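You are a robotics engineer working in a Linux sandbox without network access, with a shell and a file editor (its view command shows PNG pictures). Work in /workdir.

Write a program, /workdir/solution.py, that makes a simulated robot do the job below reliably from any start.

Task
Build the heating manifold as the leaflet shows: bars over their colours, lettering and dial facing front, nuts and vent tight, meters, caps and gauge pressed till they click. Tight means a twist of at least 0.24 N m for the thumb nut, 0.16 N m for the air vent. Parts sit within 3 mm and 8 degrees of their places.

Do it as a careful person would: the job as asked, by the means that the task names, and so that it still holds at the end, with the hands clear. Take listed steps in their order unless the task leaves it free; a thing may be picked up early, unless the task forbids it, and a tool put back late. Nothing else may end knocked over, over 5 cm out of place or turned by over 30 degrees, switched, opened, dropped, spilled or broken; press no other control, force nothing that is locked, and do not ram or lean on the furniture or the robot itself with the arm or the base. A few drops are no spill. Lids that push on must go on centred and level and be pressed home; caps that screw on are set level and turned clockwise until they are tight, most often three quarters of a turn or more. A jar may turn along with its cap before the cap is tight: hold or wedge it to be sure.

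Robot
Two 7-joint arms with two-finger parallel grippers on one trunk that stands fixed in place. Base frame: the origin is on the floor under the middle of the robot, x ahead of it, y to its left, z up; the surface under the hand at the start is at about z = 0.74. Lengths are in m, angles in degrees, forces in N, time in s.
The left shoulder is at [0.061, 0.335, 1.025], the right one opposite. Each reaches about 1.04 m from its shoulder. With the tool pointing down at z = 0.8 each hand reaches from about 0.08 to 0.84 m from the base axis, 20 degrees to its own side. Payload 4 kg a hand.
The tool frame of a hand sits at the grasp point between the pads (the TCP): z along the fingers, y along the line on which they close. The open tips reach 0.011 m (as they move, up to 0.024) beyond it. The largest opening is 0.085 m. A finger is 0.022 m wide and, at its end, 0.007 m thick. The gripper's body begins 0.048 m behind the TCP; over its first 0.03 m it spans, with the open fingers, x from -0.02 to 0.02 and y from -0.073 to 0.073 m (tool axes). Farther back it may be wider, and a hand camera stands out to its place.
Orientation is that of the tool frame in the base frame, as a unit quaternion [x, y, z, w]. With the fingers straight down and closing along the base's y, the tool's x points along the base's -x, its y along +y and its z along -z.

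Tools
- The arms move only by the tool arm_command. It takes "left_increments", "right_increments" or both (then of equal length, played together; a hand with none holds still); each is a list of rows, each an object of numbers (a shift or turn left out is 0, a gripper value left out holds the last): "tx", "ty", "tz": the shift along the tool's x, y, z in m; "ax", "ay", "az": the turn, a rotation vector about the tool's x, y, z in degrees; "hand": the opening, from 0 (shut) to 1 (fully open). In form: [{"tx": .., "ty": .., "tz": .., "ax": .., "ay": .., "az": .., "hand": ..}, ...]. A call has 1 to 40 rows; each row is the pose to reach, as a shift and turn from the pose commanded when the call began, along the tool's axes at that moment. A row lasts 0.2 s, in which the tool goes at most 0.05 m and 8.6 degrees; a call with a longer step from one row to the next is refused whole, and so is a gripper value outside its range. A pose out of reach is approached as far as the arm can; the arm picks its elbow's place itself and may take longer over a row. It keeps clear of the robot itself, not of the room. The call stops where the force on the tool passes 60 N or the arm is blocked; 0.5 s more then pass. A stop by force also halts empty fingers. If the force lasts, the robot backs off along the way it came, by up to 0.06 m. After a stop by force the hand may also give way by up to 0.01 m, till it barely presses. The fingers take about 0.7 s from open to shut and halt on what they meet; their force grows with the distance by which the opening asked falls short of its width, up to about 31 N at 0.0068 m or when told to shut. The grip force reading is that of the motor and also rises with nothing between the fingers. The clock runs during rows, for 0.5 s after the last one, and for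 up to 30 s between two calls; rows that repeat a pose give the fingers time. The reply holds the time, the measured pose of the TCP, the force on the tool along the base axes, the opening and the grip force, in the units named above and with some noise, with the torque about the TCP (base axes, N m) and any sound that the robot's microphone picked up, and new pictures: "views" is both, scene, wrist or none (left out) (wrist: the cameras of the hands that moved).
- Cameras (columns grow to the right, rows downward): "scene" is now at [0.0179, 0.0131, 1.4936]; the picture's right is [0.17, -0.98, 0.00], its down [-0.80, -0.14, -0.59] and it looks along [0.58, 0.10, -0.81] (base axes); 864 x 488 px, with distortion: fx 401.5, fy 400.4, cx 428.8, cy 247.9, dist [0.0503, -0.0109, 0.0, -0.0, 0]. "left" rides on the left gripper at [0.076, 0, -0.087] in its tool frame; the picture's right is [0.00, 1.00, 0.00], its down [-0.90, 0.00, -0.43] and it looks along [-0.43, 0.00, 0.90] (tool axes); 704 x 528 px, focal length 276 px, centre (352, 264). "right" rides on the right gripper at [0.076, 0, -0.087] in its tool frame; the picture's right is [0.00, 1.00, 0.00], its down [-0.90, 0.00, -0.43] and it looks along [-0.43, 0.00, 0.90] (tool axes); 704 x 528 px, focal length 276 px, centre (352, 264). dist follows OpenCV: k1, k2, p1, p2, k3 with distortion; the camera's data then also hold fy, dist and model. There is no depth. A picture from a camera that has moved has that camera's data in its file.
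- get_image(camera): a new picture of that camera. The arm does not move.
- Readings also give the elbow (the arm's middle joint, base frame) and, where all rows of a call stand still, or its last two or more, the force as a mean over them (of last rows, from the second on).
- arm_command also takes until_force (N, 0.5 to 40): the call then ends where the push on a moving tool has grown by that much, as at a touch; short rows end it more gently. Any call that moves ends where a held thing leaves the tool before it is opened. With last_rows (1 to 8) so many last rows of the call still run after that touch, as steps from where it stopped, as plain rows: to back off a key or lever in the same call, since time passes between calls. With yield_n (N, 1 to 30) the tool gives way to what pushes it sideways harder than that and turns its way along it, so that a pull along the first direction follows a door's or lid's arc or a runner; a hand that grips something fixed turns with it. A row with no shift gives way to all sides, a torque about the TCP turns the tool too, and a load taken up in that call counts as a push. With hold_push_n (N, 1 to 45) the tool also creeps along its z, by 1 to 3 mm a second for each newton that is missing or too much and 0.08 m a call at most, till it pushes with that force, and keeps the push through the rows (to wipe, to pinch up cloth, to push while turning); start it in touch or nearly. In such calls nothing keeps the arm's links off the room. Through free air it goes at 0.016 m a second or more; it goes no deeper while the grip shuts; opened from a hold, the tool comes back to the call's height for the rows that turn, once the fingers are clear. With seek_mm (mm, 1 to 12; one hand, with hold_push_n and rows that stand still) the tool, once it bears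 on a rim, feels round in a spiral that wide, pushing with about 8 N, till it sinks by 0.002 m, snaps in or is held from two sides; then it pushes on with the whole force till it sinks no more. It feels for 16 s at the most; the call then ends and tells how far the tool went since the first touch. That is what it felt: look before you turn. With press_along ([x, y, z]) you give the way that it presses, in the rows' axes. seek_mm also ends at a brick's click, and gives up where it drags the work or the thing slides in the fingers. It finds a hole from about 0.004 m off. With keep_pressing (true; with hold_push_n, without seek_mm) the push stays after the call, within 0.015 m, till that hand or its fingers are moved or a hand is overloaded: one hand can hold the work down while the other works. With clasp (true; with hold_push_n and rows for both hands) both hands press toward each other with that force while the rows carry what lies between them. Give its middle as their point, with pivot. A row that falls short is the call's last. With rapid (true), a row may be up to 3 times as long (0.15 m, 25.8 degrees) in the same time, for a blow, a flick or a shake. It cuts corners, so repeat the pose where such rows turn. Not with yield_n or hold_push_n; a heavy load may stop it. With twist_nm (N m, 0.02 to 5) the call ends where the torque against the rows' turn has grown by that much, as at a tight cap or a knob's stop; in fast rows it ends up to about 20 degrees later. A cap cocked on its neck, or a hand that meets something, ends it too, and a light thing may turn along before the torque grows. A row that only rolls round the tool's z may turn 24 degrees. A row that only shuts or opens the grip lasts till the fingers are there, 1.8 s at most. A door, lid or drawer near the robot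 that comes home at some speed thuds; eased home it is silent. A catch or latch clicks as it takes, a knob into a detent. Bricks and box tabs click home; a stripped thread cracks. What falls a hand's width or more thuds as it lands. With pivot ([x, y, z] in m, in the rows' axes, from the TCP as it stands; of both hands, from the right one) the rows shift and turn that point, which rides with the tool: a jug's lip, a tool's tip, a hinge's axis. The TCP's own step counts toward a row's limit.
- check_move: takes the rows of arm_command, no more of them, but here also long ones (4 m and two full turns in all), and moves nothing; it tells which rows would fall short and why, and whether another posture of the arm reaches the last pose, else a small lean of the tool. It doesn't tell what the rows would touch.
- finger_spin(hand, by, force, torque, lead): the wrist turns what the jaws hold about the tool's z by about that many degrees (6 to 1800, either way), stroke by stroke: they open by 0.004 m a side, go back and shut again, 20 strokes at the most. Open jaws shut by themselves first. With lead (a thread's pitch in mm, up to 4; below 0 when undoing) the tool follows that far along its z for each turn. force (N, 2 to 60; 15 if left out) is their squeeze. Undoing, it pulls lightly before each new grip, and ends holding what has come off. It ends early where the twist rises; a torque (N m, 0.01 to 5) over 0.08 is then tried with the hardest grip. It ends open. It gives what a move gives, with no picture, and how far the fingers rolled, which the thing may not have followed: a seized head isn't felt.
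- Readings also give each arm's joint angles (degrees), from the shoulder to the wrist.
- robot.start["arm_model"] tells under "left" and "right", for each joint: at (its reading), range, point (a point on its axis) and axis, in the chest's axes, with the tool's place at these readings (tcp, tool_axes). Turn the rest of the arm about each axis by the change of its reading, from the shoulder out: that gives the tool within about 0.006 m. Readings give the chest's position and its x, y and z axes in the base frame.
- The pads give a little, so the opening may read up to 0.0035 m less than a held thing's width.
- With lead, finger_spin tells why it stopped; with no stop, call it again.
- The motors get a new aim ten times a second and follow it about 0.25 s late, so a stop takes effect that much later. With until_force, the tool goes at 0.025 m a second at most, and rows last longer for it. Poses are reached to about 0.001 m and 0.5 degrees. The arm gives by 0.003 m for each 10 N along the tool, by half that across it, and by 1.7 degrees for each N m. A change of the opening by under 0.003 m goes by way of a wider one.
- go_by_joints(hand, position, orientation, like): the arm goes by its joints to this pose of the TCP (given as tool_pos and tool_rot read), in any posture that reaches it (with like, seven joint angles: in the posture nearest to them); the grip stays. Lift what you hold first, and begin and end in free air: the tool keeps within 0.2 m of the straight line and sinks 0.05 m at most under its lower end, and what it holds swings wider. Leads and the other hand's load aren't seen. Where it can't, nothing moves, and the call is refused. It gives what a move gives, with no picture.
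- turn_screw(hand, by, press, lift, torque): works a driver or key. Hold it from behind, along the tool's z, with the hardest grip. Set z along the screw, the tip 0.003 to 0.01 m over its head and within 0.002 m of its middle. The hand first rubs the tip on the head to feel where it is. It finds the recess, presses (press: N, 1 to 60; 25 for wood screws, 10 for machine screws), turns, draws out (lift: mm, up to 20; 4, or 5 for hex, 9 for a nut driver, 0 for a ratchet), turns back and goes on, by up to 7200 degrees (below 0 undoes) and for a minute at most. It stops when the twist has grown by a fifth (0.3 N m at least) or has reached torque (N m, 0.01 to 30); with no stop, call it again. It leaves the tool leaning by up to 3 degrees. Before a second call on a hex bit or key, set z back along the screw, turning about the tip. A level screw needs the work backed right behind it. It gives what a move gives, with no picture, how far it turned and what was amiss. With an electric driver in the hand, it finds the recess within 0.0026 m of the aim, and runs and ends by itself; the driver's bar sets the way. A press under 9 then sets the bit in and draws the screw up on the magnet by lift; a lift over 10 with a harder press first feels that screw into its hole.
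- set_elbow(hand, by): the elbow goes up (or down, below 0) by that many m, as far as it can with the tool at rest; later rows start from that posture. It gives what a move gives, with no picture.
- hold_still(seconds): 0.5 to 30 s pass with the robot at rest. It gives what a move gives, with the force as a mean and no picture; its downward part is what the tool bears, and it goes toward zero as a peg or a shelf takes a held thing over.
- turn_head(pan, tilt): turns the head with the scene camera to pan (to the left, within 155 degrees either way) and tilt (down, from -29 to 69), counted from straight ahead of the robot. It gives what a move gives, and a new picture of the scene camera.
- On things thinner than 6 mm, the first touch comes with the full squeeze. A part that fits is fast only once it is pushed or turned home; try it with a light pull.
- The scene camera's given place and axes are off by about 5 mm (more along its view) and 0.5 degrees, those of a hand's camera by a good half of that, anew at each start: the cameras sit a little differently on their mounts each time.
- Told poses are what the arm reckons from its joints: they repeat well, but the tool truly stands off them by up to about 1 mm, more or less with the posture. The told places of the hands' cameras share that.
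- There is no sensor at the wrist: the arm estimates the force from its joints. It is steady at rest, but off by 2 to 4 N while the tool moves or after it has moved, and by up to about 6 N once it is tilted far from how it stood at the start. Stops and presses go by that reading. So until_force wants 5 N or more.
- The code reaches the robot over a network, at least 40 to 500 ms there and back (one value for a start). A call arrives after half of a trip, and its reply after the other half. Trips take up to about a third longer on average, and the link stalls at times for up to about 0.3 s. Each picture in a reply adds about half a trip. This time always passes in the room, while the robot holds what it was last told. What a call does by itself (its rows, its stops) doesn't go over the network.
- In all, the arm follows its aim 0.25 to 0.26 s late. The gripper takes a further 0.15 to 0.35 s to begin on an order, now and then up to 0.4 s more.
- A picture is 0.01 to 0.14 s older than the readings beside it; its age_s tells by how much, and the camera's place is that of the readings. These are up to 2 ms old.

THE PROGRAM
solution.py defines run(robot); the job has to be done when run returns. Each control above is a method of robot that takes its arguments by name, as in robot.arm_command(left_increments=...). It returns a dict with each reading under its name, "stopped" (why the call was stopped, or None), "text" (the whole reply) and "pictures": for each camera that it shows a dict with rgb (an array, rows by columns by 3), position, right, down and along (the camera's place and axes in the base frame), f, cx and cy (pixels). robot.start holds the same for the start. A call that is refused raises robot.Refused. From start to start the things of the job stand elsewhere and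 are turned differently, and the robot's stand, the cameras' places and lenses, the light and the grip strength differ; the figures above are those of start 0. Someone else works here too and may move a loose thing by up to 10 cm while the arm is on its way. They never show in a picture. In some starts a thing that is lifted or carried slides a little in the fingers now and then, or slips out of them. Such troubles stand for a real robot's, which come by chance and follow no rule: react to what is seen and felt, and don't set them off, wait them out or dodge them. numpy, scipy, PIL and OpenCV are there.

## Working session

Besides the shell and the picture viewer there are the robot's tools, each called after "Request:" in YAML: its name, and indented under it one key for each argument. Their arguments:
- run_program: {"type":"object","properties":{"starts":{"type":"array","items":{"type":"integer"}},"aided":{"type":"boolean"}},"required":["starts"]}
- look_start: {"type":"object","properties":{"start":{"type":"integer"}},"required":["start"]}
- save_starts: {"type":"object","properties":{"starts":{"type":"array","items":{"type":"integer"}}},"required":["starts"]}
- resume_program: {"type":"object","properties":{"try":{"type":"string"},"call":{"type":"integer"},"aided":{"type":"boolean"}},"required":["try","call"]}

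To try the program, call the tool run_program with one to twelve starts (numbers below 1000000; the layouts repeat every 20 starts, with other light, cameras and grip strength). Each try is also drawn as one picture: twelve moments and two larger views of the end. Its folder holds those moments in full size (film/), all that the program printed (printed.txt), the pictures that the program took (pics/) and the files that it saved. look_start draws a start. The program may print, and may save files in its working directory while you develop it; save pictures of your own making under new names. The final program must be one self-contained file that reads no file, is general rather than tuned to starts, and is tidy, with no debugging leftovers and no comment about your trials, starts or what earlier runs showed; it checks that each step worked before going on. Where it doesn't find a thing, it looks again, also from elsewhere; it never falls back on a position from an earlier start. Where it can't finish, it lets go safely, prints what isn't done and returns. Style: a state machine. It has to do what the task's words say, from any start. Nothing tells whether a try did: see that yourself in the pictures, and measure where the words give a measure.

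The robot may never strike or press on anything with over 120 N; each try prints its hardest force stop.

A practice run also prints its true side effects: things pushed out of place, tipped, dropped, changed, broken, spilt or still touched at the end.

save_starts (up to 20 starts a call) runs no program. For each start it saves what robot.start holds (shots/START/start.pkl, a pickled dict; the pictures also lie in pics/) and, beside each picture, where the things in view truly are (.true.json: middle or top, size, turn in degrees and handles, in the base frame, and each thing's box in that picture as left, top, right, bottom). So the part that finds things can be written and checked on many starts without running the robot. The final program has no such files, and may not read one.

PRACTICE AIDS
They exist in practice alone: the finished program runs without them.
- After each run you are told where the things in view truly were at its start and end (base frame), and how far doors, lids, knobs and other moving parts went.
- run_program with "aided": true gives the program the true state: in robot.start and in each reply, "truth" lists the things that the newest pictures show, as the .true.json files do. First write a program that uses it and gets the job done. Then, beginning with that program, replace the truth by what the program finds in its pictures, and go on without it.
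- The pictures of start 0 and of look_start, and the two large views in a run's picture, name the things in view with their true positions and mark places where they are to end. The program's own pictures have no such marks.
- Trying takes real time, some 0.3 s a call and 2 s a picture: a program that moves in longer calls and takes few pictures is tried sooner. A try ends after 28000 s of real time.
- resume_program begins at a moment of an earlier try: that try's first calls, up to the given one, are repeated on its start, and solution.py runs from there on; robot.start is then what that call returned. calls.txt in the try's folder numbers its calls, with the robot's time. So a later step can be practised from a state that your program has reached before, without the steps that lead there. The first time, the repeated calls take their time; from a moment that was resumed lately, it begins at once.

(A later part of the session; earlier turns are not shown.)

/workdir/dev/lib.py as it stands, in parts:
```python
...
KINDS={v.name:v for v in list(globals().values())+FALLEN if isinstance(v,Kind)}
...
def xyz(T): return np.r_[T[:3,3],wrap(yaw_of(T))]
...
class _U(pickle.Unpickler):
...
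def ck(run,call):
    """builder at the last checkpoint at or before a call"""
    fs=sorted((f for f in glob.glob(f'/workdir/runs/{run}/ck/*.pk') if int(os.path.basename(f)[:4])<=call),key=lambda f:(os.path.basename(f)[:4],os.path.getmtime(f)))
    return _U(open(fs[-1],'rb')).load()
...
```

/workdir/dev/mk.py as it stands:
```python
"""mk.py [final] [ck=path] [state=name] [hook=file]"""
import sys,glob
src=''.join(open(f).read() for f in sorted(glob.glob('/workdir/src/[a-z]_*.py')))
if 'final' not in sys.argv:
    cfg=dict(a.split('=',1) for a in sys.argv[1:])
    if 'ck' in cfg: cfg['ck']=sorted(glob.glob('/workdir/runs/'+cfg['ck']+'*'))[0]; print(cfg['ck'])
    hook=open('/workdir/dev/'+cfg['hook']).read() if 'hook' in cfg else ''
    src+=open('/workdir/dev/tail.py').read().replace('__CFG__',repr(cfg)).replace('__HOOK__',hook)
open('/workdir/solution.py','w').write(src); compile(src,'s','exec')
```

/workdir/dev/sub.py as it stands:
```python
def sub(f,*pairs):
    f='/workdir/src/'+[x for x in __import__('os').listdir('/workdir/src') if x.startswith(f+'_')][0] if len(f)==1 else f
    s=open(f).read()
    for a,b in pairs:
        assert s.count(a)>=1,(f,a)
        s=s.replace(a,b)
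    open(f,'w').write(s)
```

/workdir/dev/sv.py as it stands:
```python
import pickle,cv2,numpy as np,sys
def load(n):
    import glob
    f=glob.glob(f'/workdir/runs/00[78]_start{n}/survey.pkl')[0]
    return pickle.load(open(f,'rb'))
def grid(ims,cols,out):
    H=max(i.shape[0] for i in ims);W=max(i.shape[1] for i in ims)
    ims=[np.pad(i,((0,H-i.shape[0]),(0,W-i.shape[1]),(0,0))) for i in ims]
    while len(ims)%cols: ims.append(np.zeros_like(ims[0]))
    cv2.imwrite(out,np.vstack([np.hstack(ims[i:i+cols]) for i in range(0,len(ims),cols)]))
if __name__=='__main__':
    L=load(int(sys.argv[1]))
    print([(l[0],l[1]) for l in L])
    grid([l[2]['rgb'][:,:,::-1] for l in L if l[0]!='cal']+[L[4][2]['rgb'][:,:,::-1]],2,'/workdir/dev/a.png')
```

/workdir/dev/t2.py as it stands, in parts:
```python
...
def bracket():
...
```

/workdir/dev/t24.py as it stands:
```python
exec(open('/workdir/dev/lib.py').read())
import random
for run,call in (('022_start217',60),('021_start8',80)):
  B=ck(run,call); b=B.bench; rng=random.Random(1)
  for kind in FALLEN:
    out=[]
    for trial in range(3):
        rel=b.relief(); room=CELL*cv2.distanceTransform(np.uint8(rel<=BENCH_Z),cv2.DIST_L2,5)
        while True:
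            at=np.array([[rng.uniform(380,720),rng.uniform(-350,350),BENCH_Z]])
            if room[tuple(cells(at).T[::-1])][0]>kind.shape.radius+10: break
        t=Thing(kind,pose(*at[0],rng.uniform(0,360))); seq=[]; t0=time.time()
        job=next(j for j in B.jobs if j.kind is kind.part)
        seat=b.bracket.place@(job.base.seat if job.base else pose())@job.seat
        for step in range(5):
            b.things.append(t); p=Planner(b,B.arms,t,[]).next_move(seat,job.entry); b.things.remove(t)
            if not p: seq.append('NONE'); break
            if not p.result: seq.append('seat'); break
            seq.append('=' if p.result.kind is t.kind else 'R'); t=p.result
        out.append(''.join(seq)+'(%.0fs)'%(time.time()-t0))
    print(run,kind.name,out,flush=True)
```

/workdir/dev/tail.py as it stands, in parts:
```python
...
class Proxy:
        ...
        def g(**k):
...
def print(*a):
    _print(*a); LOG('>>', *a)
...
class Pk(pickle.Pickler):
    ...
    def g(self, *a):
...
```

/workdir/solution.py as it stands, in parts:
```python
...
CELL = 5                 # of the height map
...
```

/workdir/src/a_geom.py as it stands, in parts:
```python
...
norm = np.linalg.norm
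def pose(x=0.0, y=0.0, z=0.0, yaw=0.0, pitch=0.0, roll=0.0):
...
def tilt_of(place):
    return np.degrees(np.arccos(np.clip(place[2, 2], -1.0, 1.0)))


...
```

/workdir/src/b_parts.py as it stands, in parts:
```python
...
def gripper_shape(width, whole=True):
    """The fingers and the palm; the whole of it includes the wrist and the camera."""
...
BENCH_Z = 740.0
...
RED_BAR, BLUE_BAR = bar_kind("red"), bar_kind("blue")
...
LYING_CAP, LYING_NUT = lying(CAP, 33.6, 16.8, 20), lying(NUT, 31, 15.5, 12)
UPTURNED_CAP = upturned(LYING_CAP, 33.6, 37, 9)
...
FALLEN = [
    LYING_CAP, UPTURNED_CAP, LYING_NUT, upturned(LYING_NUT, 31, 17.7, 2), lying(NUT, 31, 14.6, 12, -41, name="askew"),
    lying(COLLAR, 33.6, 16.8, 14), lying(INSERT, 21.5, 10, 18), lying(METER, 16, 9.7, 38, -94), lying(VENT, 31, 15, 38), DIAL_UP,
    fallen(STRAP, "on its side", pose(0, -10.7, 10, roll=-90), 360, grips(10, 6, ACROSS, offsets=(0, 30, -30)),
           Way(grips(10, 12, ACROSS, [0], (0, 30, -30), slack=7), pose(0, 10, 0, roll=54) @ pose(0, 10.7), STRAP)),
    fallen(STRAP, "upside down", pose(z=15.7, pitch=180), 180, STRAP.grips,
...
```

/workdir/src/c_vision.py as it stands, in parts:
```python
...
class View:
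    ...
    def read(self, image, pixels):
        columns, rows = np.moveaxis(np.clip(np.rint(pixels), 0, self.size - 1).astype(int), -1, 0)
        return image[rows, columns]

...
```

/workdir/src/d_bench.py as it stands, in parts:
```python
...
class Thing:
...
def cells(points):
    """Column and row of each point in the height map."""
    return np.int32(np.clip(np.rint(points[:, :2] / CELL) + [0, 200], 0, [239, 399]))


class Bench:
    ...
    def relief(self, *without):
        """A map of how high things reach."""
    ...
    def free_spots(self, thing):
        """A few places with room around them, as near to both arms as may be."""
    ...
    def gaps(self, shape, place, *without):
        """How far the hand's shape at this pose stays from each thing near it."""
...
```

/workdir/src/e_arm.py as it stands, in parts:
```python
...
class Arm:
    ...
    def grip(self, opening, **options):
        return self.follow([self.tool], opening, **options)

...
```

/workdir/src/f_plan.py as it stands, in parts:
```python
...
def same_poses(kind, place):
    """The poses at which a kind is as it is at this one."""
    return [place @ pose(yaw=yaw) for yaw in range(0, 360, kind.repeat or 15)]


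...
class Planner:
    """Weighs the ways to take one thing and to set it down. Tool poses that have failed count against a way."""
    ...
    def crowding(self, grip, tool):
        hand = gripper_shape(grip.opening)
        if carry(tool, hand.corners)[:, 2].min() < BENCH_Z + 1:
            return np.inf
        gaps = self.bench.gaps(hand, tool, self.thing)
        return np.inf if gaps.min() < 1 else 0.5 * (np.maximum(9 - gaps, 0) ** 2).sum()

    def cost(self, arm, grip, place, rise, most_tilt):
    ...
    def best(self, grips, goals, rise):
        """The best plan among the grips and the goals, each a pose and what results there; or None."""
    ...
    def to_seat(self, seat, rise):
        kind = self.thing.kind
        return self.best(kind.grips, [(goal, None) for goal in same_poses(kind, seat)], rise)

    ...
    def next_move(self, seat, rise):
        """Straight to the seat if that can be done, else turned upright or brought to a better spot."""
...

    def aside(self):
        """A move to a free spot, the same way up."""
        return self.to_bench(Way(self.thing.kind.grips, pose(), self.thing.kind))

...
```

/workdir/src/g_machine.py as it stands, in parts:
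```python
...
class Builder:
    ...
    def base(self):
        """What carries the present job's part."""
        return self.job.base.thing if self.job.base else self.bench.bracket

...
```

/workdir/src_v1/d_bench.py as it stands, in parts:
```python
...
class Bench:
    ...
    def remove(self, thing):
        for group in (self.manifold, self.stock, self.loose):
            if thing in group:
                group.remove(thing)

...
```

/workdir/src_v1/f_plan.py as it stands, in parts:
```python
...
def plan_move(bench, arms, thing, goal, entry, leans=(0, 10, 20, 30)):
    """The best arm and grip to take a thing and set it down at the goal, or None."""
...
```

```bash
cd /workdir; python3 - <<'E'
import sys; sys.path.insert(0,'dev')
from sub import sub
sub('f',("""        if way.result.righting:
            results = [result for result in results if any(
                self.cost(arm, grip, result.place, 15, 8) < 40 for grip in way.result.righting.grips for arm in self.arms)]
""","""        if way.result.righting:
            results = [result for result in results if self.righting_cost(result.kind, result.place) < 50]
"""),
("""    def to_bench(self, way):
""","""    def righting_cost(self, kind, place):
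        return min(grip.cost + self.cost(arm, grip, place, 15, 8) for grip in kind.righting.grips for arm in self.arms)

    def to_bench(self, way):
"""),
("""        kind = self.thing.kind
        plan = self.to_bench(kind.righting) if kind.righting else self.to_seat(seat, rise)
        cramped = plan and kind.righting and self.crowding(plan.grip, self.thing.place @ plan.grip.place) > 0
        if (not plan or cramped or self.thing.holder is self.thing) and kind not in (RED_BAR, BLUE_BAR):
            return self.aside() or plan
        return plan
""","""        thing, kind = self.thing, self.thing.kind
        if kind.righting:
            thing.place = min(same_poses(kind, thing.place), key=lambda place: self.righting_cost(kind, place))
        plan = self.to_bench(kind.righting) if kind.righting else self.to_seat(seat, rise)
        cramped = plan and kind.righting and self.crowding(plan.grip, thing.place @ plan.grip.place) > 8
        if (not plan or cramped or thing.holder is thing) and kind not in (RED_BAR, BLUE_BAR):
            return self.aside() or plan
        return plan
"""))
E
timeout 560 python3 dev/t24.py
```

```text
022_start217 cap on its side ['Rseat(0s)', 'Rseat(0s)', 'Rseat(0s)']
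022_start217 cap upside down ['RRseat(1s)', 'RRseat(2s)', 'RRseat(1s)']
022_start217 thumb nut on its side ['=Rseat(1s)', '=====(4s)', 'Rseat(0s)']
022_start217 thumb nut upside down ['R====(5s)', 'R====(5s)', 'R====(5s)']
022_start217 thumb nut askew ['Rseat(0s)', '=Rseat(1s)', '=Rseat(1s)']
022_start217 collar on its side ['Rseat(0s)', 'Rseat(0s)', 'Rseat(0s)']
022_start217 insert on its side ['Rseat(0s)', '=====(5s)', '==Rseat(2s)']
022_start217 meter on its side ['==Rseat(2s)', 'Rseat(0s)', 'Rseat(0s)']
022_start217 air vent on its side ['Rseat(0s)', 'Rseat(0s)', 'Rseat(0s)']
022_start217 gauge on its back ['Rseat(0s)', 'Rseat(0s)', 'Rseat(0s)']
022_start217 strap on its side ['Rseat(0s)', 'Rseat(0s)', 'Rseat(0s)']
022_start217 strap upside down ['Rseat(0s)', 'Rseat(0s)', 'Rseat(0s)']
021_start8 cap on its side ['Rseat(0s)', 'Rseat(0s)', 'Rseat(0s)']
021_start8 cap upside down ['R====(5s)', 'R====(5s)', 'R====(5s)']
021_start8 thumb nut on its side ['=====(5s)', 'Rseat(0s)', 'Rseat(0s)']
021_start8 thumb nut upside down ['RRseat(1s)', 'R====(5s)', 'RRseat(2s)']
021_start8 thumb nut askew ['Rseat(0s)', 'Rseat(0s)', '=====(4s)']
021_start8 collar on its side ['=Rseat(1s)', 'Rseat(0s)', 'Rseat(0s)']
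021_start8 insert on its side ['=====(5s)', 'Rseat(0s)', '==Rseat(2s)']
021_start8 meter on its side ['Rseat(0s)', 'Rseat(0s)', '=====(4s)']
021_start8 air vent on its side ['=Rseat(1s)', 'Rseat(0s)', 'Rseat(0s)']
021_start8 gauge on its back ['=Rseat(1s)', '=Rseat(1s)', '=Rseat(1s)']
021_start8 strap on its side ['Rseat(0s)', 'Rseat(0s)', 'Rseat(0s)']
021_start8 strap upside down ['Rseat(0s)', 'Rseat(0s)', 'Rseat(0s)']
```

```bash
cd /workdir; cat > /tmp/x.py <<'E'
exec(open('/workdir/dev/lib.py').read())
B=ck('021_start8',80); b=B.bench
print([s[:2] for s in b.free_spots(Thing(LYING_NUT,pose()))])
t=Thing(UPTURNED_CAP,pose(500,-250,740))
for i in range(4):
    b.things.append(t); P=Planner(b,B.arms,t,[]); p=P.next_move(b.bracket.place@pose(0,45,72),32); r=P.to_bench(t.kind.righting)
    print(t.kind.name,xyz(t.place),[(round(P.cost(a,g,t.place,15,8)),a.side[0],round(180-tilt_of(g.place)),round(g.cost)) for g in t.kind.righting.grips for a in B.arms if P.cost(a,g,t.place,15,8)<np.inf], r and (r.arm.side,round(180-tilt_of(r.grip.place)),P.crowding(r.grip,t.place@r.grip.place),b.gaps(gripper_shape(r.grip.opening),t.place@r.grip.place,t)))
    b.things.remove(t); t=p.result
E
python3 /tmp/x.py
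```

```text
[array([350., 140.]), array([ 350., -190.]), array([360., 250.])]
cap upside down [ 500. -250.  740.  120.] [(5, 'r', 45, 0), (5, 'r', 30, 14), (5, 'r', 20, 38)] ('right', 45, np.float64(3.788086610360439), array([218.08, 106.02,  60.34, 170.61, 132.36, 106.66,  94.83,  54.73,  16.32,  10.88,   6.25,  33.41,  25.97,  44.83,  46.48, 123.61, 186.42]))
cap on its side [350. 140. 740.   0.] [(5, 'r', 30, 14), (5, 'r', 20, 38)] ('right', 30, np.float64(0.0), array([412.57,  35.88, 102.02,  47.06, 105.37]))Traceback (most recent call last):
  File "/tmp/x.py", line 6, in <module>
    b.things.append(t); P=Planner(b,B.arms,t,[]); p=P.next_move(b.bracket.place@pose(0,45,72),32); r=P.to_bench(t.kind.righting)
                                                                                                     ~~~~~~~~~~^^^^^^^^^^^^^^^^^
  File "<string>", line 1145, in to_bench
AttributeError: 'NoneType' object has no attribute 'result'
```

```bash
cd /workdir; cat > /tmp/x.py <<'E'
exec(open('/workdir/dev/lib.py').read())
import random
B=ck('021_start8',80); b=B.bench; rng=random.Random(1); shown=0
for kind in FALLEN[:4]:
    for trial in range(3):
        rel=b.relief(); room=CELL*cv2.distanceTransform(np.uint8(rel<=BENCH_Z),cv2.DIST_L2,5)
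        while True:
            at=np.array([[rng.uniform(380,720),rng.uniform(-350,350),BENCH_Z]])
            if room[tuple(cells(at).T[::-1])][0]>kind.shape.radius+10: break
        t=Thing(kind,pose(*at[0],rng.uniform(0,360)))
        job=next(j for j in B.jobs if j.kind is kind.part)
        seat=b.bracket.place@(job.base.seat if job.base else pose())@job.seat
        for step in range(5):
            b.things.append(t); P=Planner(b,B.arms,t,[]); p=P.next_move(seat,job.entry)
            if step==4 and shown<3:
                shown+=1; r=P.to_bench(t.kind.righting)
                print(t.kind.name,xyz(t.place),[(round(P.cost(a,g,t.place,15,8)),a.side[0],round(180-tilt_of(g.place)),round(g.cost)) for g in t.kind.righting.grips for a in B.arms if P.cost(a,g,t.place,15,8)<np.inf], r and (r.arm.side,round(180-tilt_of(r.grip.place)),P.crowding(r.grip,t.place@r.grip.place),b.gaps(gripper_shape(r.grip.opening),t.place@r.grip.place,t)))
            b.things.remove(t)
            if not p or not p.result: break
            t=p.result
E
python3 /tmp/x.py
```

```text
cap on its side [350. 150. 740. -30.] [(6, 'r', 20, 38)] None
cap on its side [350. 150. 740. -30.] [(6, 'r', 20, 38)] None
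cap on its side [350. 150. 740. -30.] [(6, 'r', 20, 38)] None
```

```bash
cd /workdir; python3 - <<'E'
import sys; sys.path.insert(0,'dev')
from sub import sub
sub('f',("""        return min(grip.cost + self.cost(arm, grip, place, 15, 8) for grip in kind.righting.grips for arm in self.arms)
""","""        \"\"\"How awkward it is to right a part on the spot.\"\"\"
        goals = [pose(*place[:3, 3], yaw) @ kind.righting.release for yaw in range(0, 360, 30)]
        return min(grip.cost + self.cost(arm, grip, place, 15, 8) + min(self.cost(arm, grip, goal, 15, 3.5) for goal in goals)
                   for grip in kind.righting.grips for arm in self.arms)
"""),("result.place) < 50]","result.place) < 60]"))
E
timeout 560 python3 dev/t24.py
```

```text
022_start217 cap on its side ['Rseat(0s)', 'Rseat(0s)', 'Rseat(0s)']
022_start217 cap upside down ['RRseat(3s)', 'RRseat(3s)', 'RRseat(2s)']
022_start217 thumb nut on its side ['=Rseat(2s)', '=Rseat(2s)', 'Rseat(0s)']
022_start217 thumb nut upside down ['RRseat(3s)', '=RRseat(6s)', '=====(15s)']
022_start217 thumb nut askew ['Rseat(1s)', '=Rseat(2s)', '=Rseat(2s)']
022_start217 collar on its side ['Rseat(0s)', 'Rseat(1s)', 'Rseat(0s)']
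022_start217 insert on its side ['Rseat(0s)', '=Rseat(2s)', '=Rseat(2s)']
022_start217 meter on its side ['=Rseat(2s)', 'Rseat(1s)', 'Rseat(1s)']
022_start217 air vent on its side ['Rseat(0s)', 'Rseat(0s)', 'Rseat(1s)']
022_start217 gauge on its back ['Rseat(0s)', 'Rseat(0s)', 'Rseat(0s)']
022_start217 strap on its side ['Rseat(1s)', 'Rseat(1s)', 'Rseat(1s)']
022_start217 strap upside down ['Rseat(0s)', 'Rseat(0s)', 'Rseat(0s)']
021_start8 cap on its side ['Rseat(0s)', 'Rseat(0s)', 'Rseat(1s)']
021_start8 cap upside down ['=RRseat(6s)', 'RRseat(3s)', '=RRseat(7s)']
021_start8 thumb nut on its side ['=Rseat(2s)', 'Rseat(1s)', 'Rseat(1s)']
021_start8 thumb nut upside down ['=RRseat(6s)', 'RRseat(3s)', 'RRseat(4s)']
021_start8 thumb nut askew ['Rseat(1s)', 'Rseat(1s)', '=====(7s)']
021_start8 collar on its side ['=Rseat(2s)', 'Rseat(1s)', 'Rseat(1s)']
021_start8 insert on its side ['=Rseat(2s)', 'Rseat(0s)', '=Rseat(2s)']
021_start8 meter on its side ['Rseat(1s)', 'Rseat(1s)', '=Rseat(2s)']
021_start8 air vent on its side ['=Rseat(2s)', 'Rseat(0s)', 'Rseat(1s)']
021_start8 gauge on its back ['=Rseat(2s)', '=Rseat(2s)', '=Rseat(1s)']
021_start8 strap on its side ['Rseat(0s)', 'Rseat(0s)', 'Rseat(0s)']
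021_start8 strap upside down ['Rseat(1s)', 'Rseat(0s)', 'Rseat(1s)']
```

```bash
cd /workdir; cat > /tmp/x.py <<'E'
exec(open('/workdir/dev/lib.py').read())
import random
for run,call,n in (('022_start217',60,4),('021_start8',80,5)):
  B=ck(run,call); b=B.bench; rng=random.Random(1); shown=0
  for kind in FALLEN[:n]:
    for trial in range(3):
        rel=b.relief(); room=CELL*cv2.distanceTransform(np.uint8(rel<=BENCH_Z),cv2.DIST_L2,5)
        while True:
            at=np.array([[rng.uniform(380,720),rng.uniform(-350,350),BENCH_Z]])
            if room[tuple(cells(at).T[::-1])][0]>kind.shape.radius+10: break
        t=Thing(kind,pose(*at[0],rng.uniform(0,360)))
        if kind is not FALLEN[n-1] or trial<2: continue
        job=next(j for j in B.jobs if j.kind is kind.part)
        seat=b.bracket.place@(job.base.seat if job.base else pose())@job.seat
        for step in range(4):
            b.things.append(t); P=Planner(b,B.arms,t,[]); p=P.next_move(seat,job.entry)
            r=P.to_bench(t.kind.righting)
            print(t.kind.name,xyz(t.place),[(round(P.cost(a,g,t.place,15,8)),a.side[0],round(180-tilt_of(g.place)),round(g.cost)) for g in t.kind.righting.grips for a in B.arms if P.cost(a,g,t.place,15,8)<np.inf], r and (r.arm.side,round(180-tilt_of(r.grip.place)),P.crowding(r.grip,t.place@r.grip.place)))
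            b.things.remove(t)
            if not p or not p.result: break
            t=p.result
E
python3 /tmp/x.py
```

```text
thumb nut upside down [ 535.77 -330.42  740.     82.66] [(2, 'r', 45, 0), (2, 'r', 30, 14), (2, 'r', 20, 38)] None
thumb nut upside down [ 350.  -80.  740. -165.] [(1, 'l', 30, 14), (0, 'r', 30, 14), (1, 'l', 20, 38), (0, 'r', 20, 38), (7, 'l', 45, 0)] None
thumb nut upside down [ 350.  -80.  740. -165.] [(1, 'l', 30, 14), (0, 'r', 30, 14), (1, 'l', 20, 38), (0, 'r', 20, 38), (7, 'l', 45, 0)] None
thumb nut upside down [ 350.  -80.  740. -165.] [(1, 'l', 30, 14), (0, 'r', 30, 14), (1, 'l', 20, 38), (0, 'r', 20, 38), (7, 'l', 45, 0)] None
thumb nut askew [ 389.51 -189.28  740.     63.8 ] [] None
thumb nut askew [350. 140. 740.  60.] [(10, 'l', 45, 0), (1, 'l', 30, 14), (1, 'l', 20, 38)] ('left', 45, np.float64(8.74924012999677))
thumb nut askew [ 350.  140.  740. -180.] [(25, 'l', 30, 14), (28, 'r', 30, 14), (0, 'l', 20, 38), (3, 'r', 20, 38), (22, 'r', 45, 0)] ('right', 45, np.float64(13.72745763062779))
thumb nut askew [ 350.  140.  740. -180.] [(25, 'l', 30, 14), (28, 'r', 30, 14), (0, 'l', 20, 38), (3, 'r', 20, 38), (22, 'r', 45, 0)] ('right', 45, np.float64(13.72745763062779))
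```

```bash
cd /workdir; python3 - <<'E'
import sys; sys.path.insert(0,'dev')
from sub import sub
s=open('src/f_plan.py').read()
a=s.index("    def to_bench(self, way):"); b=s.index("    def aside(self):")
s=s[:a]+'''    def to_bench(self, way):
        """A move to a free spot, if possible such that the next one can be made from there."""
        results = [Thing(way.result, pose(*spot, yaw)) for spot in self.bench.free_spots(self.thing)
                   for yaw in range(0, 360, 30)]
        handy = [result for result in results if not way.result.righting or self.righting_cost(way.result, result.place) < 60]
        plans = (self.best(way.grips, [(result.place @ way.release, result) for result in choice], 15)
                 for choice in (handy, results))
        return next(filter(None, plans), None)

    def next_move(self, seat, rise):
        """Straight to the seat if that can be done, else turned upright or brought to a better spot."""
        thing, kind = self.thing, self.thing.kind
        if kind.righting:
            thing.place = min(same_poses(kind, thing.place), key=lambda place: self.righting_cost(kind, place))
        plan = self.to_bench(kind.righting) if kind.righting else self.to_seat(seat, rise)
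        cramped = plan and kind.righting and self.crowding(plan.grip, thing.place @ plan.grip.place) > 8 and all(
            norm(spot - thing.place[:3, 3]) > 25 for spot in self.bench.free_spots(thing))
        if (not plan or cramped or thing.holder is thing) and kind not in (RED_BAR, BLUE_BAR):
            return self.aside() or plan
        return plan

'''+s[b:]
open('src/f_plan.py','w').write(s)
E
cat > dev/t25.py <<'E'
# nominal planning: replay the plan of every 'choose' checkpoint with the present planner
exec(open('/workdir/dev/lib.py').read())
for run in sys.argv[1:]:
    out=[]
    for f in sorted(glob.glob(f'/workdir/runs/{run}/ck/*approach*')):
        try: B=_U(open(f,'rb')).load()
        except Exception as e: out.append('?'); continue
        B.plan.thing.kind=KINDS[B.plan.thing.kind.name]
        p=B.plan_move(B.plan.thing,B.arms)
        out.append('NONE:'+B.job.name if not p else ('r' if p.result else '.')+('' if bool(p.result)==bool(B.plan.result) else '!'))
    print(run,''.join(out),flush=True)
E
(timeout 560 python3 dev/t25.py 014_start100 014_start101 014_start102 014_start103 014_start104 014_start105 014_start110 018_start113 018_start116 018_start118 022_start217 > /tmp/t25.out 2>&1 &) ; timeout 560 python3 dev/t24.py | grep -E "====|NONE|upside"; cat /tmp/t25.out
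```

```text
022_start217 cap upside down ['RRseat(7s)', 'RRseat(8s)', 'RRseat(6s)']
022_start217 thumb nut upside down ['RRseat(9s)', 'R=Rseat(14s)', 'R=Rseat(11s)']
022_start217 strap upside down ['Rseat(0s)', 'Rseat(0s)', 'Rseat(0s)']
021_start8 cap upside down ['=RRseat(7s)', 'RRseat(3s)', 'R=Rseat(6s)']
021_start8 thumb nut upside down ['=RRseat(5s)', 'RRseat(3s)', 'RRseat(3s)']
021_start8 strap upside down ['Rseat(1s)', 'Rseat(0s)', 'Rseat(0s)']
014_start100 ............................
014_start101 ....................
014_start102 ........
014_start103 ....................
014_start104 ....................
014_start105 ....................
014_start110 ....................
018_start113 ....................
018_start116 ....................
018_start118 ......................
022_start217 ....................
```

```bash
cd /workdir; python3 dev/mk.py; wc -l solution.py
```

```text
1821 solution.py
```

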